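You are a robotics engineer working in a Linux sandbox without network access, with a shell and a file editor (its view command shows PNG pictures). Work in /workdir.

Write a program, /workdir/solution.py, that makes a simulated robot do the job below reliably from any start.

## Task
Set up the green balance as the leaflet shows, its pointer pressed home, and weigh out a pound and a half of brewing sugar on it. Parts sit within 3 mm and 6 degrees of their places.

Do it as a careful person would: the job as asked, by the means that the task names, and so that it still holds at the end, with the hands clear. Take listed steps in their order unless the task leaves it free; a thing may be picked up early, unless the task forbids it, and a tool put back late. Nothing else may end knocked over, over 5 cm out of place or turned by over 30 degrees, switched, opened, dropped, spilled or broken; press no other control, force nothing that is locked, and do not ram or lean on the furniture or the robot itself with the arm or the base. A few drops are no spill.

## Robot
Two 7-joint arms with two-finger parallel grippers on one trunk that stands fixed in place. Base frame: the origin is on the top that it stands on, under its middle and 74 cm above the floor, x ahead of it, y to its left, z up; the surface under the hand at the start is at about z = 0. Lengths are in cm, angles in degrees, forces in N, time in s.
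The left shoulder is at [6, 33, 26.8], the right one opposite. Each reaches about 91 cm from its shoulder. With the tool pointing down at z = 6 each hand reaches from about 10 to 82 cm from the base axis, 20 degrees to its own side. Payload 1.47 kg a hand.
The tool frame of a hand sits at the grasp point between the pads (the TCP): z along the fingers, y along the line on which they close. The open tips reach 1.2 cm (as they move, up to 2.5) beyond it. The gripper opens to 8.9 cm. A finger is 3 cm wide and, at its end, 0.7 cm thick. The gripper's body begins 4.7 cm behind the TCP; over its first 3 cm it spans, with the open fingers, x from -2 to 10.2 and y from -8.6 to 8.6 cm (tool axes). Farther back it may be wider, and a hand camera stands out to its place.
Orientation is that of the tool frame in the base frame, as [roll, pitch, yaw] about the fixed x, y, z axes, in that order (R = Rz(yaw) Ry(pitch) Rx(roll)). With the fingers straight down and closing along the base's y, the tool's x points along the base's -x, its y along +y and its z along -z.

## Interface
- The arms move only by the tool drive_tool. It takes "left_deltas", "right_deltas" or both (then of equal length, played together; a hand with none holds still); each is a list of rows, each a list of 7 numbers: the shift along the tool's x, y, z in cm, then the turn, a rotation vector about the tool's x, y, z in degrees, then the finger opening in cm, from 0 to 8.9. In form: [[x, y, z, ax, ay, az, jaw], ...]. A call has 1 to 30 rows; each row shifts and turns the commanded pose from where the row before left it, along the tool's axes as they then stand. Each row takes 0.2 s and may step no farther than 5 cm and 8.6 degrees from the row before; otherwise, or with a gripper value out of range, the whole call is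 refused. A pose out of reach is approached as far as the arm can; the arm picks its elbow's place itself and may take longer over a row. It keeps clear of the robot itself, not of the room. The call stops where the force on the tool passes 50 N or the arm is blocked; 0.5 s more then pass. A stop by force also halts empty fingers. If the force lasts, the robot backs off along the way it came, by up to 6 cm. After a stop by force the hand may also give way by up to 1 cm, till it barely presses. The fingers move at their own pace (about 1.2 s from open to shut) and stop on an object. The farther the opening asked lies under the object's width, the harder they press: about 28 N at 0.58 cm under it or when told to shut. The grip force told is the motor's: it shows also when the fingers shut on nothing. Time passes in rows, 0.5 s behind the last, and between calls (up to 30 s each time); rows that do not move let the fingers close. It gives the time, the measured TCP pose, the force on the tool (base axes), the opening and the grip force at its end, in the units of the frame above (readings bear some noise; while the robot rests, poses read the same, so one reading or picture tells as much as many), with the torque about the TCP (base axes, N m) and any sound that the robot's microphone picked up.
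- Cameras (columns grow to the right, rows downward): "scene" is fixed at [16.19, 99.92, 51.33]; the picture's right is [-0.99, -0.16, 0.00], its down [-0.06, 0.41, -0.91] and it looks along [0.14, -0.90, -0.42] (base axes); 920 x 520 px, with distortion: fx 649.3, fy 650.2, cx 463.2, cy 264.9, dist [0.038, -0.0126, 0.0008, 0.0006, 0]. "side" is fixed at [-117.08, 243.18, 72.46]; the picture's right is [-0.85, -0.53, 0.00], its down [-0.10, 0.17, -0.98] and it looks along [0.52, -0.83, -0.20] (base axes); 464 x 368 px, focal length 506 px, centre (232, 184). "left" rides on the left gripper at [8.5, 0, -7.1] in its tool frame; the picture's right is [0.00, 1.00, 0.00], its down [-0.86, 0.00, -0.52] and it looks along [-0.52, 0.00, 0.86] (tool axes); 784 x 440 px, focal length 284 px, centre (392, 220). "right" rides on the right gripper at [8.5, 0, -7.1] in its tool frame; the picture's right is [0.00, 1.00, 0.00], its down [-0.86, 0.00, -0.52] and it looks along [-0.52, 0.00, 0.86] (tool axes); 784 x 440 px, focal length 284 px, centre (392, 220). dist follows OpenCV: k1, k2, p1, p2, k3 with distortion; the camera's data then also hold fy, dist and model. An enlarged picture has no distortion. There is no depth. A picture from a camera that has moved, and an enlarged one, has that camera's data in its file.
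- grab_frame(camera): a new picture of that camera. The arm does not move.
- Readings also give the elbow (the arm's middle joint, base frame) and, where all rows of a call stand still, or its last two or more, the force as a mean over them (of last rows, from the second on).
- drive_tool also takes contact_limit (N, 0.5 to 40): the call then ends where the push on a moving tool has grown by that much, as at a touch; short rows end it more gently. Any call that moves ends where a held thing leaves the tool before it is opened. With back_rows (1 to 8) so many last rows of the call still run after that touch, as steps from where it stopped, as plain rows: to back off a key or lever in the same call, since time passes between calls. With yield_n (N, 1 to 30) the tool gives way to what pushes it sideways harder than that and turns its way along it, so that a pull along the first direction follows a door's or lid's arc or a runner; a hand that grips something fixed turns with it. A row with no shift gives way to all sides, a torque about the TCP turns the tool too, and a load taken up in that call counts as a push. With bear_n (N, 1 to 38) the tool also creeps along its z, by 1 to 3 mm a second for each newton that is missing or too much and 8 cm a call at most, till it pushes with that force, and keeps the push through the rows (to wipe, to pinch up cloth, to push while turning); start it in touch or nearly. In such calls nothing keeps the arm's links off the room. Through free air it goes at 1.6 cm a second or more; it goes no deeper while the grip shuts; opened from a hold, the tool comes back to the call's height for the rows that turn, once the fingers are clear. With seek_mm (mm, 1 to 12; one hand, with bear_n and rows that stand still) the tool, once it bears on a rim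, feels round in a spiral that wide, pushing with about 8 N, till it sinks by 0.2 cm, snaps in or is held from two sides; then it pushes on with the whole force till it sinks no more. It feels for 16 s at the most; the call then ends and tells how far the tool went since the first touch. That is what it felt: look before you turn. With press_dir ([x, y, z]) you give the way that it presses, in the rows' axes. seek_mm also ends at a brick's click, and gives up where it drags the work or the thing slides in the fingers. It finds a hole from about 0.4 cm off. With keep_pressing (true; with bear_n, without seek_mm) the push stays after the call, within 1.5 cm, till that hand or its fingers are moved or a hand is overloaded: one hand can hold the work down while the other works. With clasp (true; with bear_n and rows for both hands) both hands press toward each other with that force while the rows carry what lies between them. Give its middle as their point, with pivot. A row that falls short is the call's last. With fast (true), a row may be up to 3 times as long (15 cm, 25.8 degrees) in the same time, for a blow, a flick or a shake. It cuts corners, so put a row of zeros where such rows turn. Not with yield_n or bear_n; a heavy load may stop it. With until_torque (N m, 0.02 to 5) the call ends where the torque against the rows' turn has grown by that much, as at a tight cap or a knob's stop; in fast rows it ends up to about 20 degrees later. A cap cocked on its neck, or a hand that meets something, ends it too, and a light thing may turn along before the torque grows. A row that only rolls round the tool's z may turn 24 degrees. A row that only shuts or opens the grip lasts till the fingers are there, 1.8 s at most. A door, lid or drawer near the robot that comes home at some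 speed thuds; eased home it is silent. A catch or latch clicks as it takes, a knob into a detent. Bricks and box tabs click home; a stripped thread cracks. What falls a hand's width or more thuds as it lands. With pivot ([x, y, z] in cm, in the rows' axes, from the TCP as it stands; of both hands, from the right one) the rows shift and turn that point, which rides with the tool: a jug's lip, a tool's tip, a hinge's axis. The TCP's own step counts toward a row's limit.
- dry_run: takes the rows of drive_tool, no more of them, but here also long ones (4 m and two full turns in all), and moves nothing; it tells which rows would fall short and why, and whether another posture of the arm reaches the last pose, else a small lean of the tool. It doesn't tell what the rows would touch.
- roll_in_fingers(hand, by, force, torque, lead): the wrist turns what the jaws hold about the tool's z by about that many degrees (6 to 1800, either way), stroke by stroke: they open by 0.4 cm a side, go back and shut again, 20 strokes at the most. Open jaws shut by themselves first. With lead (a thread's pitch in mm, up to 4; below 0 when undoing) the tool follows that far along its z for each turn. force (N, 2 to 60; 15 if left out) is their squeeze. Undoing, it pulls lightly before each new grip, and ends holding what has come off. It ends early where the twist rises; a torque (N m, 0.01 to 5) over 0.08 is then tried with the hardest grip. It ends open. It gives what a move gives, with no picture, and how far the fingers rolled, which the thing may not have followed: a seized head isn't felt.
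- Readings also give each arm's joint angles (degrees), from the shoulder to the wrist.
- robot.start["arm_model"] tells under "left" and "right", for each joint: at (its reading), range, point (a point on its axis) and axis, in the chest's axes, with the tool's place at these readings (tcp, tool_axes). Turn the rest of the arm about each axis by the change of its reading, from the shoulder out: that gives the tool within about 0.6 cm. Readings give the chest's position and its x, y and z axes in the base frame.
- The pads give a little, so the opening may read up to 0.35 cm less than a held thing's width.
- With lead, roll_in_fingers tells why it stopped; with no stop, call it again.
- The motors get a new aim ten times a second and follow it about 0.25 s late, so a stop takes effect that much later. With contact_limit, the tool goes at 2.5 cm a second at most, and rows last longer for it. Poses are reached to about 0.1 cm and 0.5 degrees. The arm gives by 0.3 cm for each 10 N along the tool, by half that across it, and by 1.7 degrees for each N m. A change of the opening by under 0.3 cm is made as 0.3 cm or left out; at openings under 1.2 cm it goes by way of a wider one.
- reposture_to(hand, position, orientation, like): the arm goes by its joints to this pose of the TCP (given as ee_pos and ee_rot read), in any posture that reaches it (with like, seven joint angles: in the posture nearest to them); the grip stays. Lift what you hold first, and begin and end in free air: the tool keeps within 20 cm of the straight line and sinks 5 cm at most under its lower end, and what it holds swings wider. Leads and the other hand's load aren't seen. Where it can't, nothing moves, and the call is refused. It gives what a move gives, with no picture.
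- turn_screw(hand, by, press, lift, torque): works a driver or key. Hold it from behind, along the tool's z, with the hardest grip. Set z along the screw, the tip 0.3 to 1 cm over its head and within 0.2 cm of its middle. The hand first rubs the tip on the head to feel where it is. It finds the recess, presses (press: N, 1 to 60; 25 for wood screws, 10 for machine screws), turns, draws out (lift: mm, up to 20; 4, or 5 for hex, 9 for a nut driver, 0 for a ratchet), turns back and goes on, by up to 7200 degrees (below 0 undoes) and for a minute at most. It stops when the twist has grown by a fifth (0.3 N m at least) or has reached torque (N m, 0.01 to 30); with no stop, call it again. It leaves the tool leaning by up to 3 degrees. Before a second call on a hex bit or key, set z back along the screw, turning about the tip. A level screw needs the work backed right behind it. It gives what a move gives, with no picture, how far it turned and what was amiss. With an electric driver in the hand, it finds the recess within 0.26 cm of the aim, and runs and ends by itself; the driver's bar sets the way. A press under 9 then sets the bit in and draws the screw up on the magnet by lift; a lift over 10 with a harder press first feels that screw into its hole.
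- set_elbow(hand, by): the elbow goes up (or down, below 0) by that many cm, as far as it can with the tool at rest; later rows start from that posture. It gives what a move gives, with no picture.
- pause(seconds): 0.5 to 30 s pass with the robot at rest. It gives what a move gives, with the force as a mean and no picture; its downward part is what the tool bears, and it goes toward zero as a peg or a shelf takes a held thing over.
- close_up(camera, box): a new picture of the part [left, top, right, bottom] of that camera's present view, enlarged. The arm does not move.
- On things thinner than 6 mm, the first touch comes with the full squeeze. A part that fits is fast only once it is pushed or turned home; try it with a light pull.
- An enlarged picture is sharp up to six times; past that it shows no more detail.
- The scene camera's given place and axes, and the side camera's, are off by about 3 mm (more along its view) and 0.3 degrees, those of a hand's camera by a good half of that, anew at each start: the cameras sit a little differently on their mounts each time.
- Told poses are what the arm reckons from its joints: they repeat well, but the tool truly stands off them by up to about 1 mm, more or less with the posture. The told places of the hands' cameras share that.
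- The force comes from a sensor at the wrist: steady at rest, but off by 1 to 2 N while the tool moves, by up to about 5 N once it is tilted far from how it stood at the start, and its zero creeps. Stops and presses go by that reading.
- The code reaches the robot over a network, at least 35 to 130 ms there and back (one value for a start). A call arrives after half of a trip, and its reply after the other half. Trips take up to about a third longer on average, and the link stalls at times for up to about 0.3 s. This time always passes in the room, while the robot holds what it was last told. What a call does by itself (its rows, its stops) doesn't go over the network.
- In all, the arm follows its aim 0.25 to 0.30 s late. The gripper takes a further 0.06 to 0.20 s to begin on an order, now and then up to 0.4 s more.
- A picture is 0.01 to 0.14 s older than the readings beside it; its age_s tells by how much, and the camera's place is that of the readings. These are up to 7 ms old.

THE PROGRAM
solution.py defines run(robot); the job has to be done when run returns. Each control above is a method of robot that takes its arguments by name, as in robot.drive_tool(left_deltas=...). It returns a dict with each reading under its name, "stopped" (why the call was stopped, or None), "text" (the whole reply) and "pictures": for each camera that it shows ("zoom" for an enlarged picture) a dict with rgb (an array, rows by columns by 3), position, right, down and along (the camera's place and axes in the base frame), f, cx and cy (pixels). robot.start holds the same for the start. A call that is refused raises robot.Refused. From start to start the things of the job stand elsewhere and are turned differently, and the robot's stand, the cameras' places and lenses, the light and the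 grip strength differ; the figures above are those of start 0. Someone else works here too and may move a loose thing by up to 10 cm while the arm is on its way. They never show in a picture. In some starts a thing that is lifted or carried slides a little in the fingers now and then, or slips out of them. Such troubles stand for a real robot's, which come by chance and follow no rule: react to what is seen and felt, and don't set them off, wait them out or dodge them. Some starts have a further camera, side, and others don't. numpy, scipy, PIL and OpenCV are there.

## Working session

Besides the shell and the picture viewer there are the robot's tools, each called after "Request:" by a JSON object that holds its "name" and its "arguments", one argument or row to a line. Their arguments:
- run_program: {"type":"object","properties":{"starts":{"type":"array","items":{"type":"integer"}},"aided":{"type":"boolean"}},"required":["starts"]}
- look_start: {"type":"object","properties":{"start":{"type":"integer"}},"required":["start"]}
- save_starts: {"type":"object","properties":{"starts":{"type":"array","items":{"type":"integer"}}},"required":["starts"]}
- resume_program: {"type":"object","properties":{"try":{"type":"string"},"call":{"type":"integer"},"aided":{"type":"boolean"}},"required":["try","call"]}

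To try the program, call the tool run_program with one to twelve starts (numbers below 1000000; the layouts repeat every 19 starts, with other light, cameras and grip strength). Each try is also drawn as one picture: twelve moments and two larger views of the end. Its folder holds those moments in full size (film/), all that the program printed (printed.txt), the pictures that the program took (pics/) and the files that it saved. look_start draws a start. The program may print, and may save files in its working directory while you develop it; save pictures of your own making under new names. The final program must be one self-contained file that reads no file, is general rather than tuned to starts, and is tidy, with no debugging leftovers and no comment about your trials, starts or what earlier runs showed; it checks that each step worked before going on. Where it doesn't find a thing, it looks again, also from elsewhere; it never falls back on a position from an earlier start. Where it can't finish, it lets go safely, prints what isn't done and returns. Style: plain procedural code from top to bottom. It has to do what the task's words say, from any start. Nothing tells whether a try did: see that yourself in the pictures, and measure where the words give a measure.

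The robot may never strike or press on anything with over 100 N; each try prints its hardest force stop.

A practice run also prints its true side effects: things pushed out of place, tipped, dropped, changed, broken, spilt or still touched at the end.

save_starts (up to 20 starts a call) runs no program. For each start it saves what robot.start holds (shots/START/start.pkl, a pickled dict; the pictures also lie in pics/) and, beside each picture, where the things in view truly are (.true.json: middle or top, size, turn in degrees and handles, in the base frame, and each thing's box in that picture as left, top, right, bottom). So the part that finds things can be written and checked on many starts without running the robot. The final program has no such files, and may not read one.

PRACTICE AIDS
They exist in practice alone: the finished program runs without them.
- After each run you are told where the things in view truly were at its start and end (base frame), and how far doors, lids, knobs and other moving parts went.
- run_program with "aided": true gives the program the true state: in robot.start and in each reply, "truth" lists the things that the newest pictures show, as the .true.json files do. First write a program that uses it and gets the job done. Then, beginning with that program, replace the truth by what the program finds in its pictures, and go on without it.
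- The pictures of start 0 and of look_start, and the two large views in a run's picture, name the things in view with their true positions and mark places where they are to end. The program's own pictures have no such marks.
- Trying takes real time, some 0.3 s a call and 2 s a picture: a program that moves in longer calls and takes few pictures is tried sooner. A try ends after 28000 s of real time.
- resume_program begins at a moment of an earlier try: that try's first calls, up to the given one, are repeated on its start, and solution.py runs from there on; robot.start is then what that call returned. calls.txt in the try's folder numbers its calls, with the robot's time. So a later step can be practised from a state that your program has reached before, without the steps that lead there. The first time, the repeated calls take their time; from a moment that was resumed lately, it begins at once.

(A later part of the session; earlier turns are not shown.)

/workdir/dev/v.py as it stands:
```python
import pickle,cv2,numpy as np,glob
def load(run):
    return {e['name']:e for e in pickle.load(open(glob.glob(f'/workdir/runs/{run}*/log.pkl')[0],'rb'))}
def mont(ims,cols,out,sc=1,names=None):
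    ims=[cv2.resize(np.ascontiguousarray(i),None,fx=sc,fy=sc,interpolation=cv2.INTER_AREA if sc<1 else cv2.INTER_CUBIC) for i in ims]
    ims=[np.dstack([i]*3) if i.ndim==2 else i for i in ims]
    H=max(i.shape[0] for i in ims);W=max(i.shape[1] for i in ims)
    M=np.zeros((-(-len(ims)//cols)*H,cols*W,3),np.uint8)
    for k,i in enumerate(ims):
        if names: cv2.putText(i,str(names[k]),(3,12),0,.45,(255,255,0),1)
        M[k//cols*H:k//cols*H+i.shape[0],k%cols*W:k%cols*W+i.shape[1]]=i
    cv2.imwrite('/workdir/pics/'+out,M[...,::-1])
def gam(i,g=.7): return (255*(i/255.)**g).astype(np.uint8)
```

View /workdir/pics/a.png

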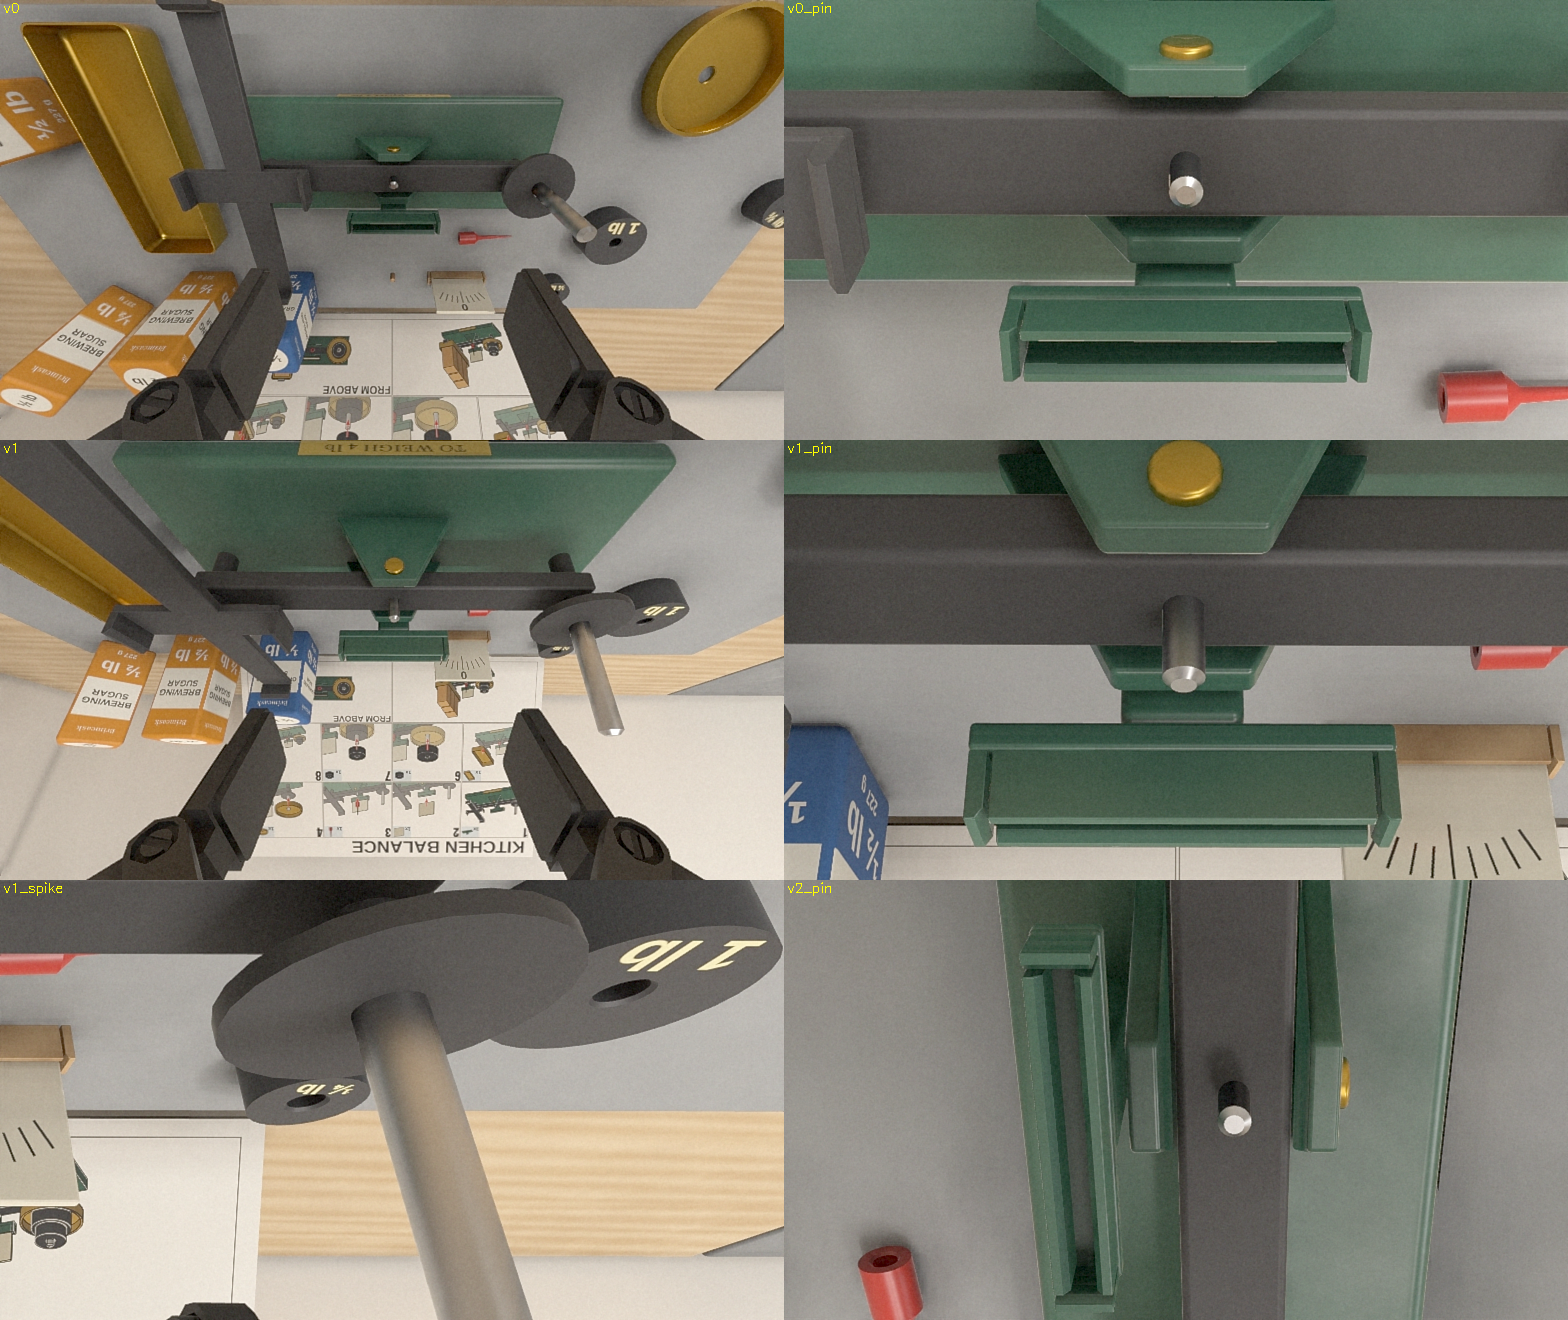

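View /workdir/pics/b.png

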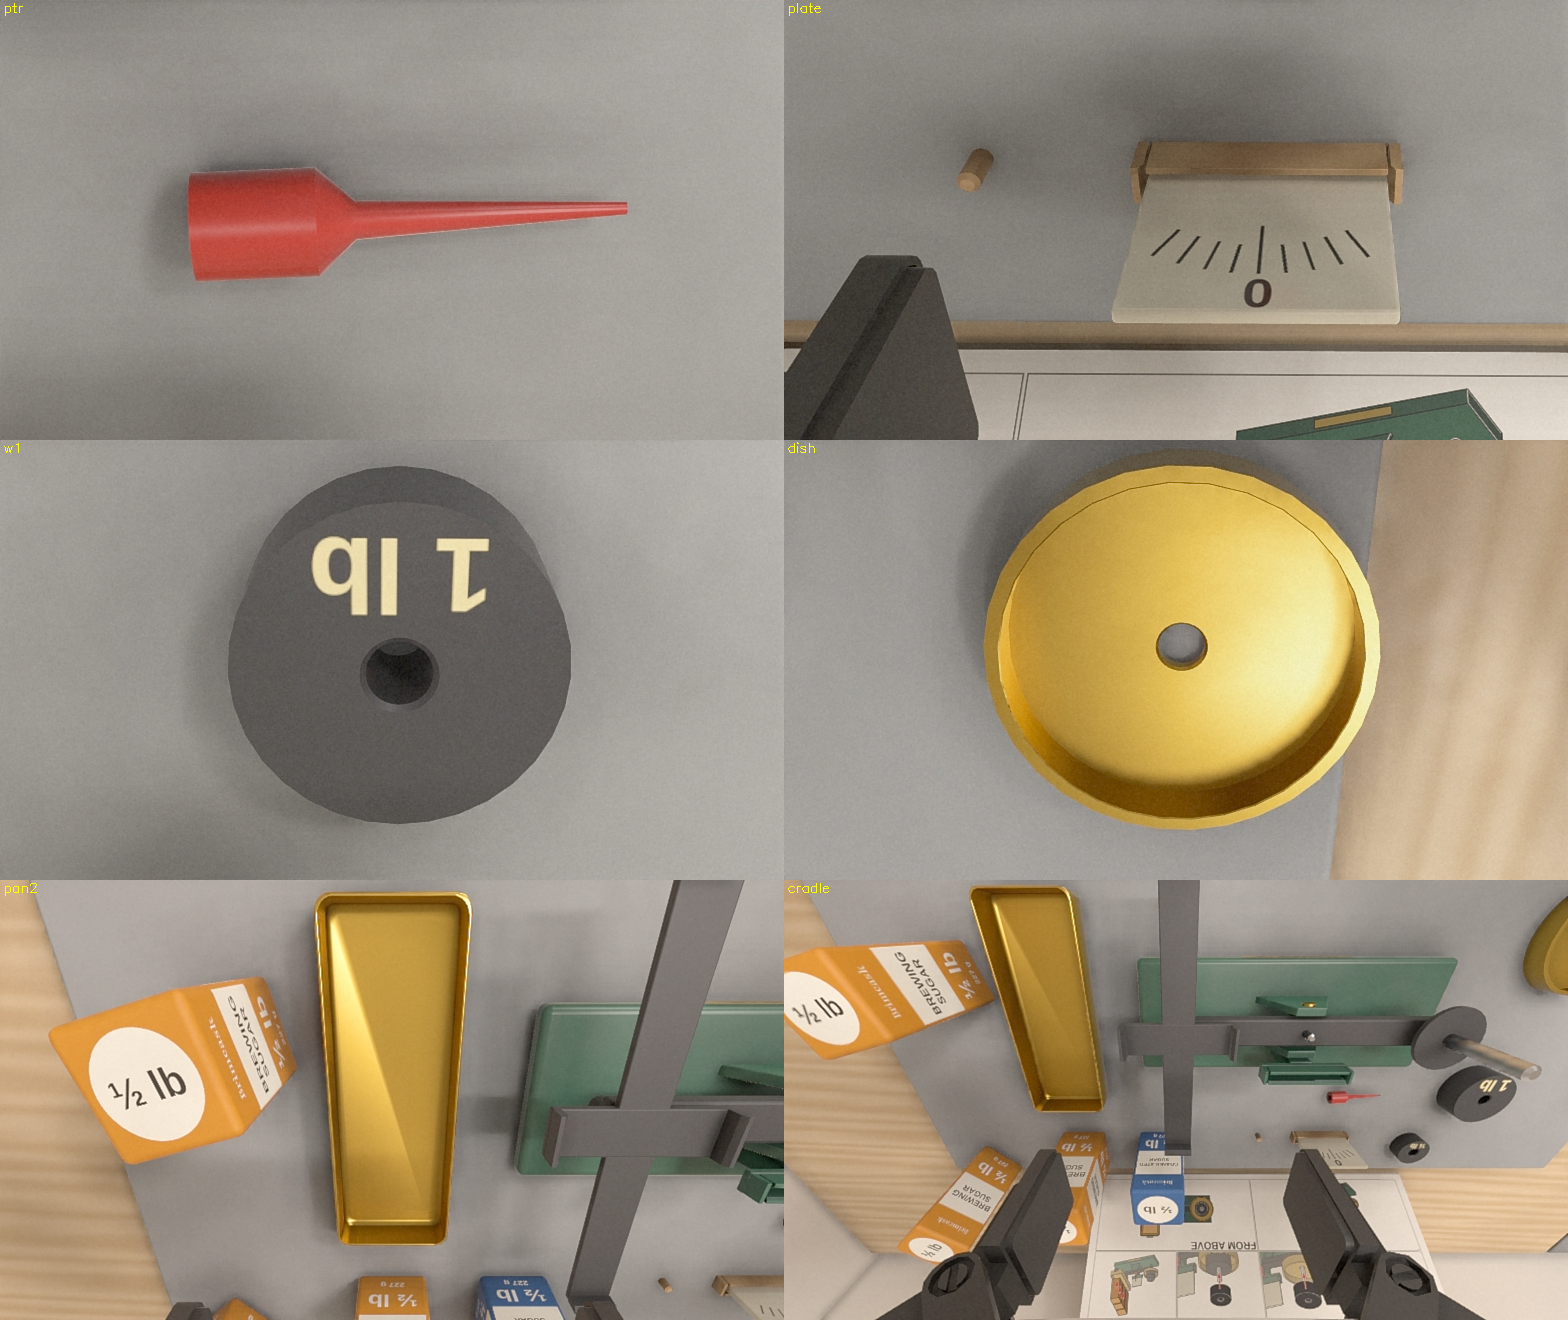

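View /workdir/pics/c.png

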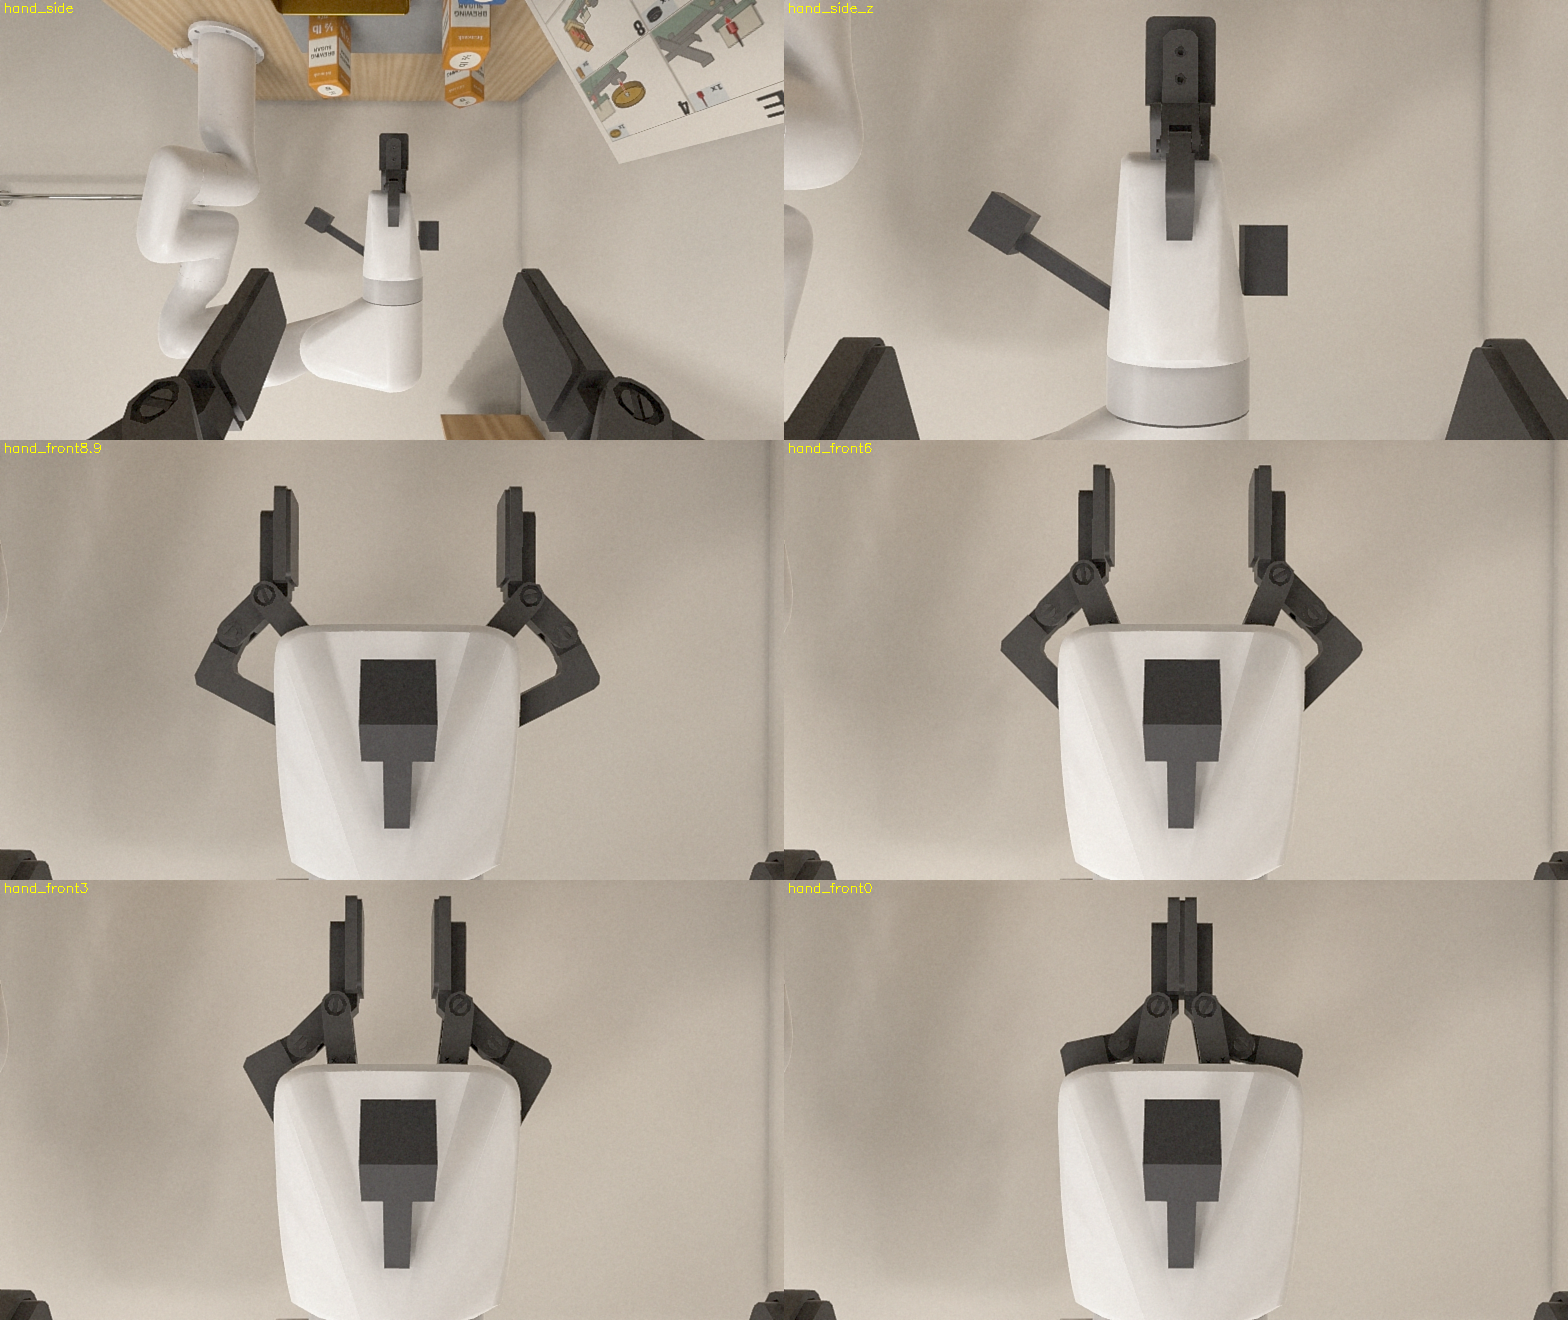

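```bash
cd /workdir/dev; python3 -c "
from v import *
L=load('003')
for o,ns in [('a.png',['v3_pin','v4_pin','v5_pin','v5_spike','v2_spike','v3_spike'])]:
    mont([gam(L[n]['pic']['rgb']) for n in ns],2,o,1,ns)
"
```

```text
(no output)
```

View /workdir/pics/a.png

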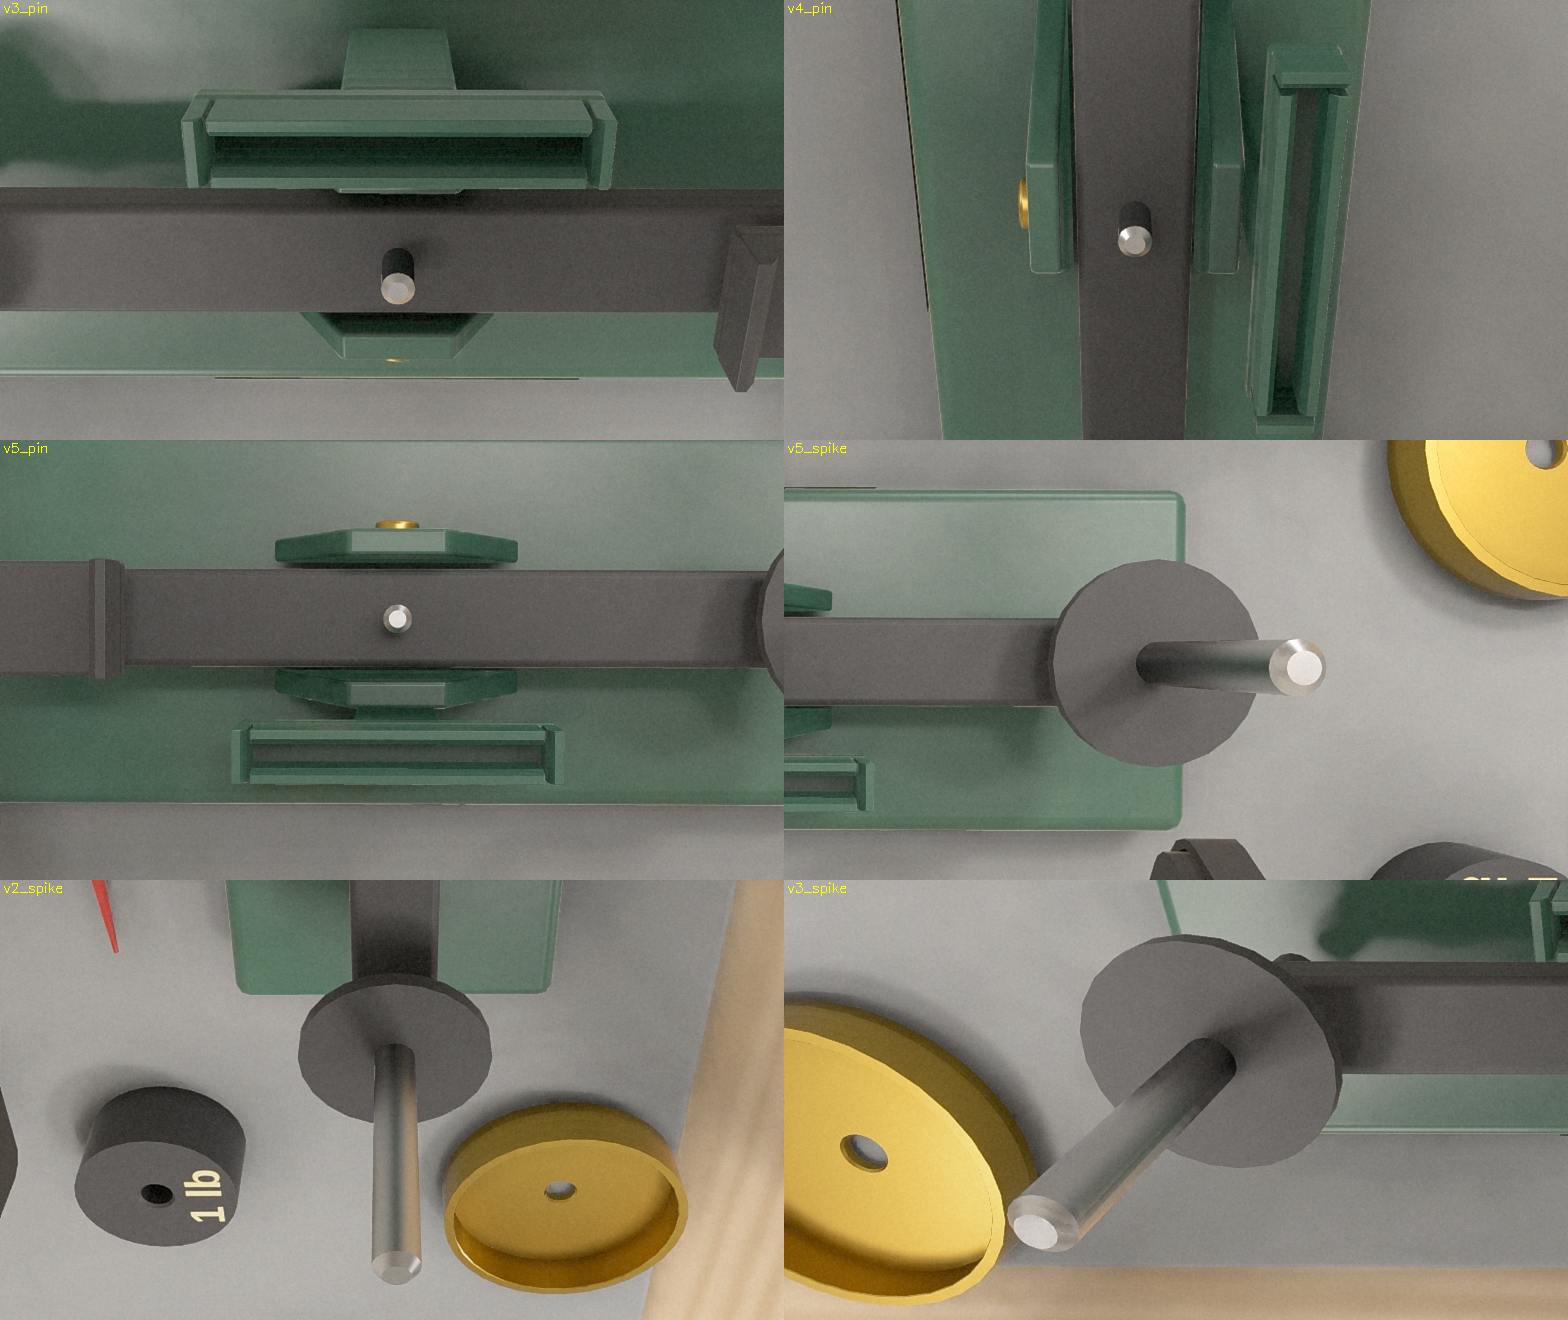

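```bash
cd /workdir/dev; cat > tri.py <<'EOF'
from v import *
from scipy.optimize import least_squares
from scipy.spatial.transform import Rotation as Rot
np.set_printoptions(precision=3,suppress=True)
L=load('003')
obs={
'pin_top':{'v0_pin':(402,191.5),'v1_pin':(400,244),'v2_pin':(451.5,243),'v3_pin':(398,291),'v4_pin':(351,243),'v5_pin':(397.5,178)},
'spike_top':{'v5_spike':(519.5,226.5),'v2_spike':(396,391),'v3_spike':(251,351),'v1':(611,292)},
'cheekF_top_front_-y':{'v0_pin':(343,79),'v5_pin':(354,92),'v2_pin':(555,163),'v4_pin':(247,271)},
'cheekF_top_front_+y':{'v0_pin':(463,79),'v5_pin':(441,92),'v2_pin':(553,269),'v4_pin':(246,165)},
'hold_end+y_top_back':{'v0_pin':(583,381),'v3_pin':(182,122),'v5_pin':(564,342),'v1_pin':(612,406)},
'hold_end+y_top_front':{'v0_pin':(587,331),'v3_pin':(188,187),'v5_pin':(564,291),'v1_pin':(618,378)},
'hold_end-y_top_back':{'v0_pin':(220,381),'v3_pin':(618,123),'v5_pin':(232,341),'v1_pin':(188,405)},
'hold_end-y_top_front':{'v0_pin':(216,331),'v3_pin':(611,189),'v5_pin':(232,290),'v1_pin':(181,378)},
'hold_bot_front_-y':{'v0_pin':(227,286),'v1_pin':(188,284)},
'hold_bot_front_+y':{'v0_pin':(577,287),'v1_pin':(610,284)},
'w1hole':{'v2_spike':(157,314),'v1_spike':(622,110),'w1':(399.5,236)},
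'dishhole':{'v2_spike':(560,310),'v3_spike':(80,272),'dish':(398,206)},
'pin_base':{'v1_pin':(399.5,166),'v0_pin':(401.5,166),'v3_pin':(398,262),'v4_pin':(351,217),'v2_pin':(450,215)},
'disc_c':{'v5_spike':(373,223),'v2_spike':(394.5,180),'v1_spike':(392,131),'v3_spike':(427,183)},
}
def cam(pic,m):
    A=np.array([pic['right'],pic['down'],pic['along']])
    return pic['position']+m[:3]@A, Rot.from_rotvec(m[3:],degrees=True).as_matrix().T@A
def proj(pic,m,P):
    e,A=cam(pic,m);d=(P-e)@A.T
    return np.array([pic['cx'],pic['cy']])+pic['f']*d[...,:2]/d[...,2:]
def back(n,uv,val,ax=2):
    pic=L[n]['pic'];e,A=cam(pic,m if L[n]['h']=='left' else np.zeros(6));d=np.array([(uv[0]-pic['cx'])/pic['f'],(uv[1]-pic['cy'])/pic['f'],1])@A
    return e+d*(val-e[ax])/d[ax]-B
def res(x):
    r=[x[:3]/.2,x[3:6]/.2]
    for i,(k,o) in enumerate(obs.items()):
        for n,uv in o.items(): r.append((proj(L[n]['pic'],x[:6],x[6+3*i:9+3*i])-uv)/2)
    return np.concatenate(r)
B=np.array([30.5,5,0])
s=least_squares(res,np.r_[np.zeros(6),np.tile([30.5,8,8],len(obs))],loss='soft_l1');m=s.x[:6]
if __name__=='__main__':
  print(m)
  for i,(k,o) in enumerate(obs.items()):
    P=s.x[6+3*i:9+3*i];print(k,P-B,[round(float(np.linalg.norm(proj(L[n]['pic'],m,P)-uv)),1) for n,uv in o.items()])
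EOF
python3 tri.py
```

```text
[-0.036 -0.057  0.254 -0.137  0.088 -0.064]
pin_top [-0.009 -0.008  8.57 ] [2.1, 0.8, 0.9, 0.9, 1.5, 0.6]
spike_top [-0.004 10.024 14.606] [1.3, 2.8, 3.3, 2.7]
cheekF_top_front_-y [-1.888 -1.055  7.556] [6.9, 3.8, 4.2, 3.7]
cheekF_top_front_+y [-1.891  1.038  7.518] [7.7, 4.2, 3.6, 1.3]
hold_end+y_top_back [3.3   3.377 9.589] [1.0, 0.7, 0.9, 5.1]
hold_end+y_top_front [2.252 3.361 9.569] [1.1, 0.9, 0.3, 0.3]
hold_end-y_top_back [ 3.298 -3.386  9.592] [1.6, 0.1, 0.8, 1.6]
hold_end-y_top_front [ 2.242 -3.364  9.594] [0.5, 1.4, 0.6, 1.3]
hold_bot_front_-y [ 2.229 -3.362  7.949] [0.4, 0.3]
hold_bot_front_+y [2.255 3.378 7.918] [0.8, 0.7]
w1hole [ 8.538 22.511  3.31 ] [0.5, 0.6, 0.8]
dishhole [-6.466 25.049  1.276] [0.4, 0.0, 0.3]
pin_base [ 0.007 -0.014  7.29 ] [1.1, 0.3, 1.2, 2.1, 0.6]
disc_c [-0.006  9.976  8.957] [1.4, 2.0, 1.9, 1.6]
```

```bash
cd /workdir/dev; python3 -c "
from tri import *
def d(n,a,b,z,ax=2): 
    A,Bq=back(n,a,z,ax),back(n,b,z,ax); print(n,A,Bq,'len %.3f'%np.linalg.norm(A-Bq))
print('pin dia');d('v5_pin',(383,178),(412,178),8.45); d('v5_pin',(389,178),(406,178),8.58)
print('spike dia');d('v5_spike',(513,199),(513,257),14.35);d('v5_spike',(519,210),(519,243),14.6)
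print('disc');d('v5_spike',(373,120),(373,326),8.98)
print('beam w');d('v5_pin',(600,131),(600,227),7.3)
print('slot');d('v5_pin',(400,303),(400,320),8.2);d('v5_pin',(400,300),(400,335),9.4); d('v4_pin',(509,250),(536,250),8.2);d('v5_pin',(250,312),(546,312),8.2)
print('pointer');d('ptr',(190,174),(197,280),1.6);d('ptr',(193,227),(318,222),1.6);d('ptr',(193,227),(357,221),1.6);d('ptr',(193,227),(627,208),1.6);d('ptr',(357,202),(357,240),1.6);d('ptr',(627,202),(627,214),1.6)
print('w1');d('w1',(228,222),(571,222),3.4);d('w1',(360,236),(439,236),3.4);d('w1',(366,233),(433,233),3.3)
print('dish');d('dish',(200,208),(597,208),2.6);d('dish',(214,208),(582,208),2.6);d('dish',(372,206),(424,206),1.2)
print('plate');d('plate',(329,321),(616,321),6.7);d('plate',(363,181),(604,181),45.3,0);d('plate',(183,184),(195,158),45.5,0)
print('stand');d('plate',(348,200),(621,200),2.1)
print('base');d('v5_spike',(200,51),(200,388),2.3);d('v5_spike',(401,100),(401,340),2.3); d('v1',(400,22),(400,0),25.5,0); d('v1',(400,30),(400,0),25.7,0)
print('pan');d('pan2',(316,30),(471,30),3.9);d('pan2',(320,30),(467,30),3.9);d('pan2',(392,12),(392,364),3.9)
print('cradle');d('pan2',(547,232),(546,284),9.9);d('pan2',(749,233),(727,288),9.9);d('pan2',(640,160),(697,160),8.8)
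d('v5_pin',(95,119),(106,238),9.9);d('v0_pin',(44,167),(50,292),9.9); d('v0_pin',(44,167),(50,292),10.3);d('v5_pin',(95,119),(106,238),10.3)
d('cradle',(381,274),(407,274),10)
d('v1',(262,253),(290,253),10)
"
```

```text
pin dia
v5_pin [-0.014 -0.325  8.45 ] [-0.015  0.291  8.45 ] len 0.617
v5_pin [-0.016 -0.198  8.58 ] [-0.017  0.162  8.58 ] len 0.359
spike dia
v5_spike [-0.503 10.04  14.35 ] [ 0.519 10.054 14.35 ] len 1.022
v5_spike [-0.31  10.003 14.6  ] [ 0.264 10.011 14.6  ] len 0.573
disc
v5_spike [-2.356  9.91   8.98 ] [2.373 9.961 8.98 ] len 4.729
beam w
v5_pin [-1.056  4.5    7.3  ] [1.085 4.513 7.3  ] len 2.140
slot
v5_pin [2.681 0.045 8.2  ] [3.048 0.046 8.2  ] len 0.367
v5_pin [2.468 0.033 9.4  ] [3.186 0.034 9.4  ] len 0.718
v4_pin [ 2.907 -0.306  8.2  ] [ 3.4   -0.306  8.2  ] len 0.493
v5_pin [ 2.882 -3.186  8.2  ] [2.868 3.19  8.2  ] len 6.375
pointer
ptr [8.489 7.161 1.6  ] [9.963 7.198 1.6  ] len 1.474
ptr [9.212 7.172 1.6  ] [9.134 8.792 1.6  ] len 1.621
ptr [9.212 7.172 1.6  ] [9.117 9.296 1.6  ] len 2.126
ptr [9.212 7.172 1.6  ] [ 8.919 12.771  1.6  ] len 5.606
ptr [8.856 9.292 1.6  ] [9.382 9.301 1.6  ] len 0.526
ptr [ 8.837 12.762  1.6  ] [ 9.001 12.779  1.6  ] len 0.165
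w1
w1 [ 8.277 19.624  3.4  ] [ 8.248 25.379  3.4  ] len 5.755
w1 [ 8.518 21.836  3.4  ] [ 8.511 23.171  3.4  ] len 1.335
w1 [ 8.504 21.936  3.3  ] [ 8.499 23.073  3.3  ] len 1.137
dish
dish [-1.916 24.534  2.6  ] [-11.039  24.512   2.6  ] len 9.123
dish [-2.237 24.534  2.6  ] [-10.694  24.513   2.6  ] len 8.456
dish [-5.83  25.082  1.2  ] [-7.115 25.079  1.2  ] len 1.285
plate
plate [15.067  4.56   6.7  ] [15.04  10.513  6.7  ] len 5.954
plate [14.8    4.559  2.164] [14.8   10.536  2.122] len 5.977
plate [15.     0.03   2.048] [15.    -0.03   0.911] len 1.138
stand
plate [15.439  4.112  2.1  ] [15.405 10.992  2.1  ] len 6.880
base
v5_spike [-4.961  7.71   2.3  ] [5.011 7.784 2.3  ] len 9.972
v5_spike [-3.532 13.652  2.3  ] [ 3.569 13.732  2.3  ] len 7.101
v1 [-5.     0.228  3.25 ] [-5.     0.246  1.583] len 1.667
v1 [-4.8    0.231  3.502] [-4.8    0.256  1.214] len 2.288
pan
pan2 [ -8.931 -25.076   3.9  ] [ -8.932 -17.903   3.9  ] len 7.172
pan2 [ -8.931 -24.89    3.9  ] [ -8.932 -18.088   3.9  ] len 6.802
pan2 [ -9.601 -21.559   3.9  ] [  9.605 -21.518   3.9  ] len 19.207
cradle
pan2 [ -1.291 -14.791   9.9  ] [  1.154 -14.392   9.9  ] len 2.478
pan2 [-1.254 -5.982  9.9  ] [ 1.346 -5.923  9.9  ] len 2.601
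pan2 [ -4.058 -11.019   8.8  ] [-4.059 -8.601  8.8  ] len 2.418
v5_pin [-1.198 -6.063  9.9  ] [ 1.178 -5.851  9.9  ] len 2.385
v0_pin [-1.074 -5.836  9.9  ] [ 1.262 -6.111  9.9  ] len 2.351
v0_pin [-1.245 -5.7   10.3  ] [ 1.034 -5.968 10.3  ] len 2.295
v5_pin [-1.182 -5.958 10.3  ] [ 1.15  -5.749 10.3  ] len 2.342
cradle [ 10.112 -11.125  10.   ] [10.111 -8.819 10.   ] len 2.306
v1 [  8.811 -10.573  10.   ] [ 8.799 -8.314 10.   ] len 2.260
```

```bash
cd /workdir; cat > dev/lib1.py <<'EOF'
import numpy as np, cv2, pickle
from types import SimpleNamespace
from scipy.spatial.transform import Rotation
np.set_printoptions(precision=2,suppress=True,linewidth=160)
X, Y, Z = np.eye(3)
DOWN = np.diag([-1.0, 1.0, -1.0])
SHOULDER = {"left": np.array([6.0, 33.0, 26.8]), "right": np.array([6.0, -33.0, 26.8])}
CAMERA_PLACE = np.array([8.5, 0.0, -7.1])
CAMERA_AXES = np.array([[0, 1, 0], [-0.8556, 0, -0.5176], [-0.5176, 0, 0.8556]]).T
def turn(vector): return Rotation.from_rotvec(vector, degrees=True).as_matrix()
def turn_of(matrix): return Rotation.from_matrix(matrix).as_rotvec(degrees=True)
def frame(place=(0,0,0), axes=np.eye(3)):
    T=np.eye(4);T[:3,:3]=axes;T[:3,3]=place;return T
def shifted(T,d): return frame(T[:3,3]+d,T[:3,:3])
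inv=np.linalg.inv
def wrap(a): return (a+180)%360-180
def tip(w): return np.sqrt(5.5**2-(w/2-.9)**2)-2.98
def tool(s,h): return frame(s.reading[h+'_ee_pos'],Rotation.from_euler('xyz',s.reading[h+'_ee_rot'],degrees=True).as_matrix())
def lean_yaw(R):
    back=-R[:,2];ax=np.cross(Z,back);n=np.linalg.norm(ax)
    lean=ax/max(n,1e-9)*np.degrees(np.arctan2(n,back[2]))
    F=turn(-lean)@R@DOWN
    return lean,np.degrees(np.arctan2(F[1,0],F[0,0]))
def polar(h,p):
    d=p-SHOULDER[h];return np.array([np.hypot(d[0],d[1]),np.degrees(np.arctan2(d[1],d[0])),p[2]])
def line(A,B,step=3,ang=7):
    rv=turn_of(A[:3,:3].T@B[:3,:3]);d=B[:3,3]-A[:3,3]
    n=max(1,int(np.ceil(max(np.linalg.norm(d)/step,np.linalg.norm(rv)/ang))))
    return [frame(A[:3,3]+d*t,A[:3,:3]@turn(rv*t)) for t in np.arange(1,n+1)/n]
def arc(h,A,B):
    pa,pb=polar(h,A[:3,3]),polar(h,B[:3,3]);(la,ya),(lb,yb)=lean_yaw(A[:3,:3]),lean_yaw(B[:3,:3])
    ya=pa[1]+(ya-pa[1])%360;yb=pb[1]+(yb-pb[1])%360
    n=max(1,int(np.ceil(max(np.linalg.norm(B[:3,3]-A[:3,3])/3,(abs(yb-ya)+np.linalg.norm(lb-la))/7.5))))
    out=[]
    for t in np.arange(1,n+1)/n:
        r,az,z=pa+(pb-pa)*t
        out.append(frame([SHOULDER[h][0]+r*np.cos(np.radians(az)),SHOULDER[h][1]+r*np.sin(np.radians(az)),z],turn(la+(lb-la)*t)@turn(Z*(ya+(yb-ya)*t))@DOWN))
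    return out
def rows_of(A,path,jaw):
    rows=[]
    for B in path:
        D=inv(A)@B;rows.append([*map(float,D[:3,3]),*map(float,turn_of(D[:3,:3])),float(jaw)]);A=B
    return rows
def send(s,h,rows,**kw):
    for i in range(0,len(rows),30):
        s.reading=s.robot.drive_tool(**{h+'_deltas':rows[i:i+30]},**kw)
        if s.reading['stopped']: break
    r=s.reading
    extra={k:v for k,v in r.items() if not k.startswith(('left','right','chest')) and k not in('text','pictures','time','stopped','truth')}
    print(r['time'],h,r[h+'_ee_pos'],r[h+'_ee_rot'],'F',r[h+'_force'],'w',r[h+'_width'],r[h+'_gripper_force'],r['stopped'] or '',extra or '')
    return r['stopped']
def move(s,h,T,step=3,**kw):
    A=tool(s,h);return send(s,h,rows_of(A,line(A,T,step),s.jaw[h]),**kw)
def travel(s,h,T,z=22):
    A=tool(s,h);A2=shifted(A,Z*max(0,z-A[2,3]));B2=shifted(T,Z*max(0,z-T[2,3]))
    return send(s,h,rows_of(A,line(A,A2)+arc(h,A2,B2)+line(B2,T),s.jaw[h]))
def jaws(s,h,w):
    s.jaw[h]=w;return send(s,h,[[0,0,0,0,0,0,w]]*3)
def project(pic,P):
    d=np.asarray(P,float)-pic['position'];z=d@pic['along']
    return np.stack([pic['cx']+pic['f']*(d@pic['right'])/z,pic['cy']+pic['f']*(d@pic['down'])/z],-1)
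LOG=[]
def snap(s,h,name,P=None,w=None,hh=None):
    if P is None: r=s.robot.grab_frame(camera=h);pic=r['pictures'][h]
    else:
        T=tool(s,h)@frame(CAMERA_PLACE,CAMERA_AXES);d=(inv(T)@np.r_[P,1])[:3];u,v=392+283.6*d[0]/d[2],220+283.6*d[1]/d[2]
        hh=hh or w*440/784;u=np.clip(u,w/2,784-w/2);v=np.clip(v,hh/2,440-hh/2)
        r=s.robot.close_up(camera=h,box=[int(u-w/2),int(v-hh/2),int(u+w/2),int(v+hh/2)]);pic=r['pictures']['zoom']
    LOG.append(dict(name=name,h=h,pic=pic,read={k:v for k,v in s.reading.items() if k!='pictures'},truth=r.get('truth')))
    pickle.dump(LOG,open('log.pkl','wb'))
    return r
def tr(r,name): print('   TRUTH',[(t['centre'],t.get('yaw'),t.get('tilt'),t.get('foot_top_z'),t.get('now')) for t in r.get('truth',[]) if name in t['name']])
def begin(robot): return SimpleNamespace(robot=robot,reading=robot.start,jaw={h:min(8.9,robot.start[h+'_width']) for h in SHOULDER})
def ori(yaw,pitch=0): return turn(Z*yaw)@turn(-Y*pitch)@DOWN
def eye_pose(eye,target):
    a=np.array(target,float)-eye;a/=np.linalg.norm(a);rt=np.cross(Z,a);rt/=np.linalg.norm(rt)
    T=frame(eye,np.c_[rt,np.cross(a,rt),a])@inv(frame(CAMERA_PLACE,Rotation.from_matrix(CAMERA_AXES).as_matrix()));return T
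EOF
cat dev/lib1.py > solution.py; cat >> solution.py <<'EOF'
def run(robot):
    s=begin(robot);B=np.array([30.5,5,0]);L,R='left','right'
    A=tool(s,L)
    for p,yaw,pitch in [([19.1,42.8,3.5],180,0),([19.1,42.8,3.5],216,20),([22.7,33.9,3.5],100,0),([30,50,3.5],0,0)]:
        T=frame(p,ori(yaw,pitch));path=arc(L,A,shifted(T,Z*18))[::-4][::-1]+line(shifted(T,Z*18),T)
        r=robot.dry_run(left_deltas=rows_of(A,path,8.9));print(len(path),{k:v for k,v in r.items() if k!='truth'})
    travel(s,R,eye_pose(np.array([31,-22,24.]),B+[0,0,9]))
    # plate
    G=frame([45.5,12.5,6.7-2.2+tip(.4)],ori(90));s.jaw[L]=3
    travel(s,L,shifted(G,Z*5));move(s,L,G,contact_limit=8);move(s,L,G);jaws(s,L,0)
    r=snap(s,L,'plate_held',[45.5,12.5,4],260,260);print(r['pictures']['zoom']['rgb'].shape,list(r))
    move(s,L,shifted(G,Z*3),step=1)
    T=frame(B+[2.8,0,G[2,3]-.9+10.0],ori(90));travel(s,L,T,z=18);move(s,L,T)
    tr(snap(s,R,'plate_over',B+[2,0,10],200),'plate')
    move(s,L,shifted(T,-Z*2.5),step=.25,contact_limit=6);print(s.reading['text'])
    jaws(s,L,2);move(s,L,shifted(T,Z*5))
    tr(snap(s,R,'plate_in',B+[2,0,10],200),'plate')
    # pointer
    bottom=B+[9.212,7.172,1.6];ax=np.array([-.293,5.6,0]);ax/=np.linalg.norm(ax)
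    yaw=np.degrees(np.arctan2(ax[1],ax[0]));Rg=ori(yaw,-50)
    corner=bottom+ax*1.35-Z*.7
    G=frame(corner-Rg@[-1.5,0,tip(1.4)],Rg);s.jaw[L]=3.5
    P=frame(bottom,np.c_[np.cross(Rg[:,1],ax),Rg[:,1],ax])
    travel(s,L,shifted(G,Z*4));move(s,L,shifted(G,Z*.5));move(s,L,G,step=.25,contact_limit=5);jaws(s,L,0)
    tr(snap(s,L,'ptr_grip',bottom,140),'pointer')
    move(s,L,shifted(G,Z*3),step=1)
    H=inv(P)@G
    for a in (0,180):
        T=frame(B+[0,0,9.2],turn(Z*a))@H
        if T[0,2]>0:break
    travel(s,L,T);move(s,L,T);print(s.reading['left_joint angles'])
    tr(snap(s,L,'ptr_over',B+[0,0,9],140),'pointer');tr(snap(s,R,'ptr_over_side',B+[0,0,9],140),'pointer')
    move(s,L,shifted(T,-Z*2),step=.2,contact_limit=5)
    tr(snap(s,R,'ptr_on_side',B+[0,0,9],140),'pointer')
    jaws(s,L,3);move(s,L,shifted(T,-T[:3,2]*6))
    tr(snap(s,R,'ptr_free',B+[0,0,9],140),'pointer')
    T=frame(B+[0,0,8.5+tip(1.4)],ori(0));travel(s,L,T,z=19);move(s,L,T);jaws(s,L,0)
    tr(snap(s,R,'ptr_regrip',B+[0,0,9],140),'pointer')
    for f in(10,20,30):
        send(s,L,[[0,0,0,0,0,0,0]]*10,bear_n=f);tr(s.reading,'pointer')
    tr(snap(s,R,'ptr_pressed',B+[0,0,9],140),'pointer')
    jaws(s,L,3);move(s,L,shifted(T,Z*8))
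    tr(snap(s,R,'ptr_end',B+[0,0,9],140),'')
EOF
```

```text
(no output)
```

Request:
{"name": "run_program", "arguments": {
  "starts": [11],
  "aided": true
}}

```text
start 11: the program ran to its end; ended at 69 s after 46 calls; force stops 0; side effects: none; picture: runs/004_start11/film.png
truly, at the start (base frame, cm): scale plate middle [45.5, 12.5, 3.8], turned -90.0 degrees; round weight dish middle [24.0, 30.1, 1.8], turned -18.0 degrees; long brass pan middle [30.5, -16.5, 2.4], turned -90.0 degrees; one-pound weight middle [39.0, 27.5, 2.1], turned -90.0 degrees; half-pound weight middle [35.3, 43.1, 1.9], turned 62.0 degrees; half-pound brewing sugar pack middle [50.7, -29.4, 6.8], turned 134.0 degrees; half-pound brewing sugar pack middle [27.4, -25.4, 6.8], turned 105.0 degrees; half-pound brewing sugar pack middle [47.5, -16.5, 6.8], turned -90.0 degrees; red pointer middle [39.6, 14.9, 1.6], turned 95.0 degrees; half-pound granulated sugar pack middle [47.5, -7.0, 5.7], turned -90.0 degrees; pan cradle middle [30.5, -5.0, 8.5], turned to 0.0 degrees (shut -5.0, open 5.0); quarter-pound weight middle [47.0, 24.0, 1.8], turned -90.0 degrees; weight spike middle [30.5, 15.0, 8.8], turned to 0.0 degrees (shut -5.0, open 5.0); balance leaflet middle [62.5, 5.0, 13.3], turned -90.0 degrees; balance beam middle [30.5, 5.0, 6.7], turned to 0.0 degrees (shut -4.0, open 4.0); grey work board middle [35.5, 5.0, 1.1], turned -90.0 degrees
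truly, at the end (base frame, cm): scale plate middle [35.8, 6.7, 3.4], turned -90.0 degrees; round weight dish middle [24.0, 30.1, 1.8], turned -18.0 degrees; long brass pan middle [30.5, -16.5, 2.4], turned -90.0 degrees; one-pound weight middle [39.0, 27.5, 2.1], turned -90.0 degrees; half-pound weight middle [35.3, 43.1, 1.9], turned 62.0 degrees; half-pound brewing sugar pack middle [50.7, -29.4, 6.8], turned 134.0 degrees; half-pound brewing sugar pack middle [27.4, -25.4, 6.8], turned 105.0 degrees; half-pound brewing sugar pack middle [47.5, -16.5, 6.8], turned -90.0 degrees; red pointer middle [30.5, 5.0, 10.1], turned 158.0 degrees; balance beam middle [30.5, 5.0, 6.7], turned to -0.4 degrees (shut -4.0, open 4.0); weight spike middle [30.5, 15.0, 8.8], turned to 0.4 degrees (shut -5.0, open 5.0); pan cradle middle [30.5, -5.0, 8.4], turned to 0.4 degrees (shut -5.0, open 5.0); kitchen balance middle [30.5, 5.0, 5.3], turned -90.0 degrees; grey work board middle [35.5, 5.0, 1.1], turned -90.0 degrees; half-pound granulated sugar pack middle [47.5, -7.0, 5.7], turned -90.0 degrees; quarter-pound weight middle [47.0, 24.0, 1.8], turned -90.0 degrees
truly, parts that move: pan cradle turns from -5 (shut) to 5 (open) degrees: 0 at the start, 0 to 4 on the way, 0.4 at the end; weight spike turns from -5 (shut) to 5 (open) degrees: 0 at the start, 0 to 4 on the way, 0.4 at the end; balance beam turns from -4 (shut) to 4 (open) degrees: 0 at the start, -4 to 0 on the way, -0.4 at the end
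one)]
49.3 left [28.47, 4.97, 10.81] [179.8, 39.7, 179.8] F [-0.5, -0.2, -0.4] w 1.4 27.1 stopped in row 6 (left hand): the force on the tool changed by as much as was asked; the commanded pose now lies on the row's line, as far along as the tool got {'stopped in row 6 (left hand)': "the force on the tool changed by as much as was asked; the commanded pose now lies on the row's line, as far along as the tool got"}
   TRUTH [([30.5, 5.0, 11.2], 165.0, 1, [8.4, 14.0], None)]
51.0 left [28.47, 4.97, 10.81] [179.8, 39.7, 179.8] F [-0.1, 0.0, -0.5] w 2.95 0.0  
52.3 left [24.57, 5.01, 16.18] [-179.7, 40.3, 180.0] F [-0.2, 0.0, -0.6] w 2.95 0.1  
   TRUTH [([30.5, 5.0, 10.2], 164.0, 0, [7.4, 13.0], None)]
55.0 left [30.52, 5.09, 10.98] [179.8, -0.1, -180.0] F [0.0, -0.1, -0.1] w 2.95 0.0  
55.8 left [30.38, 4.97, 10.97] [-179.7, 0.1, 180.0] F [-0.1, -0.1, 0.0] w 2.95 0.0  
57.6 left [30.5, 4.99, 10.99] [-179.7, 0.1, 180.0] F [0.0, -0.1, -0.1] w 1.4 27.4  
   TRUTH [([30.5, 5.0, 10.2], 164.0, 0, [7.4, 13.0], None)]
60.3 left [30.51, 4.92, 10.95] [-179.7, 0.3, -180.0] F [-1.2, 3.1, 10.4] w 1.4 27.6  
   TRUTH [([30.6, 4.9, 10.2], 163.0, 1, [7.4, 13.0], None)]
62.9 left [30.53, 4.88, 10.83] [-179.7, 0.2, -180.0] F [-6.2, 5.4, 18.2] w 1.4 28.1  {'heard': 'snap'}
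   TRUTH [([30.6, 4.8, 10.1], 162.0, 3, [7.3, 13.0], None)]
65.5 left [30.69, 4.98, 10.03] [-179.9, 0.5, -179.9] F [-7.1, 11.3, 31.2] w 1.36 27.9  
   TRUTH [([30.6, 5.0, 10.1], 158.0, 1, [7.3, 12.9], None)]
   TRUTH [([30.6, 5.0, 10.1], 158.0, 1, [7.3, 12.9], None)]
67.6 left [30.68, 4.99, 10.03] [180.0, 0.7, -179.9] F [-0.1, -0.2, -0.1] w 2.95 0.1  
68.8 left [30.32, 4.98, 17.64] [-179.8, -0.6, -179.9] F [-0.1, -0.1, -0.3] w 2.95 0.0  
   TRUTH [([35.8, 6.7, 3.4], -90.0, 36, [0.9, 5.8], None), ([24.0, 30.1, 1.8], -18.0, 0, [0.9, 2.6], None), ([30.5, -16.5, 2.4], -90.0, 0, [0.9, 3.9], None), ([39.0, 27.5, 2.1], -90.0, 0, [0.9, 3.4], None), ([35.3, 43.1, 1.9], 62.0, 0, [0.9, 2.9], None), ([50.7, -29.4, 6.8], 134.0, 0, [0.9, 12.7], None), ([27.4, -25.4, 6.8], 105.0, 0, [0.9, 12.7], None), ([47.5, -16.5, 6.8], -90.0, 0, [0.9, 12.7], None), ([30.5, 5.0, 10.1], 158.0, 0, [7.3, 12.9], None), ([30.5, 5.0, 6.7], None, None, None, -0.4), ([30.5, 15.0, 8.8], None, None, None, 0.4), ([30.5, -5.0, 8.4], None, None, None, 0.4), ([30.5, 5.0, 5.3], -90.0, 0, [0.9, 9.6], None), ([35.5, 5.0, 1.1], -90.0, 0, [0.0, 2.1], None), ([47.5, -7.0, 5.7], -90.0, 0, [0.9, 10.5], None), ([47.0, 24.0, 1.8], -90.0, 0, [0.9, 2.6], None)]
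```

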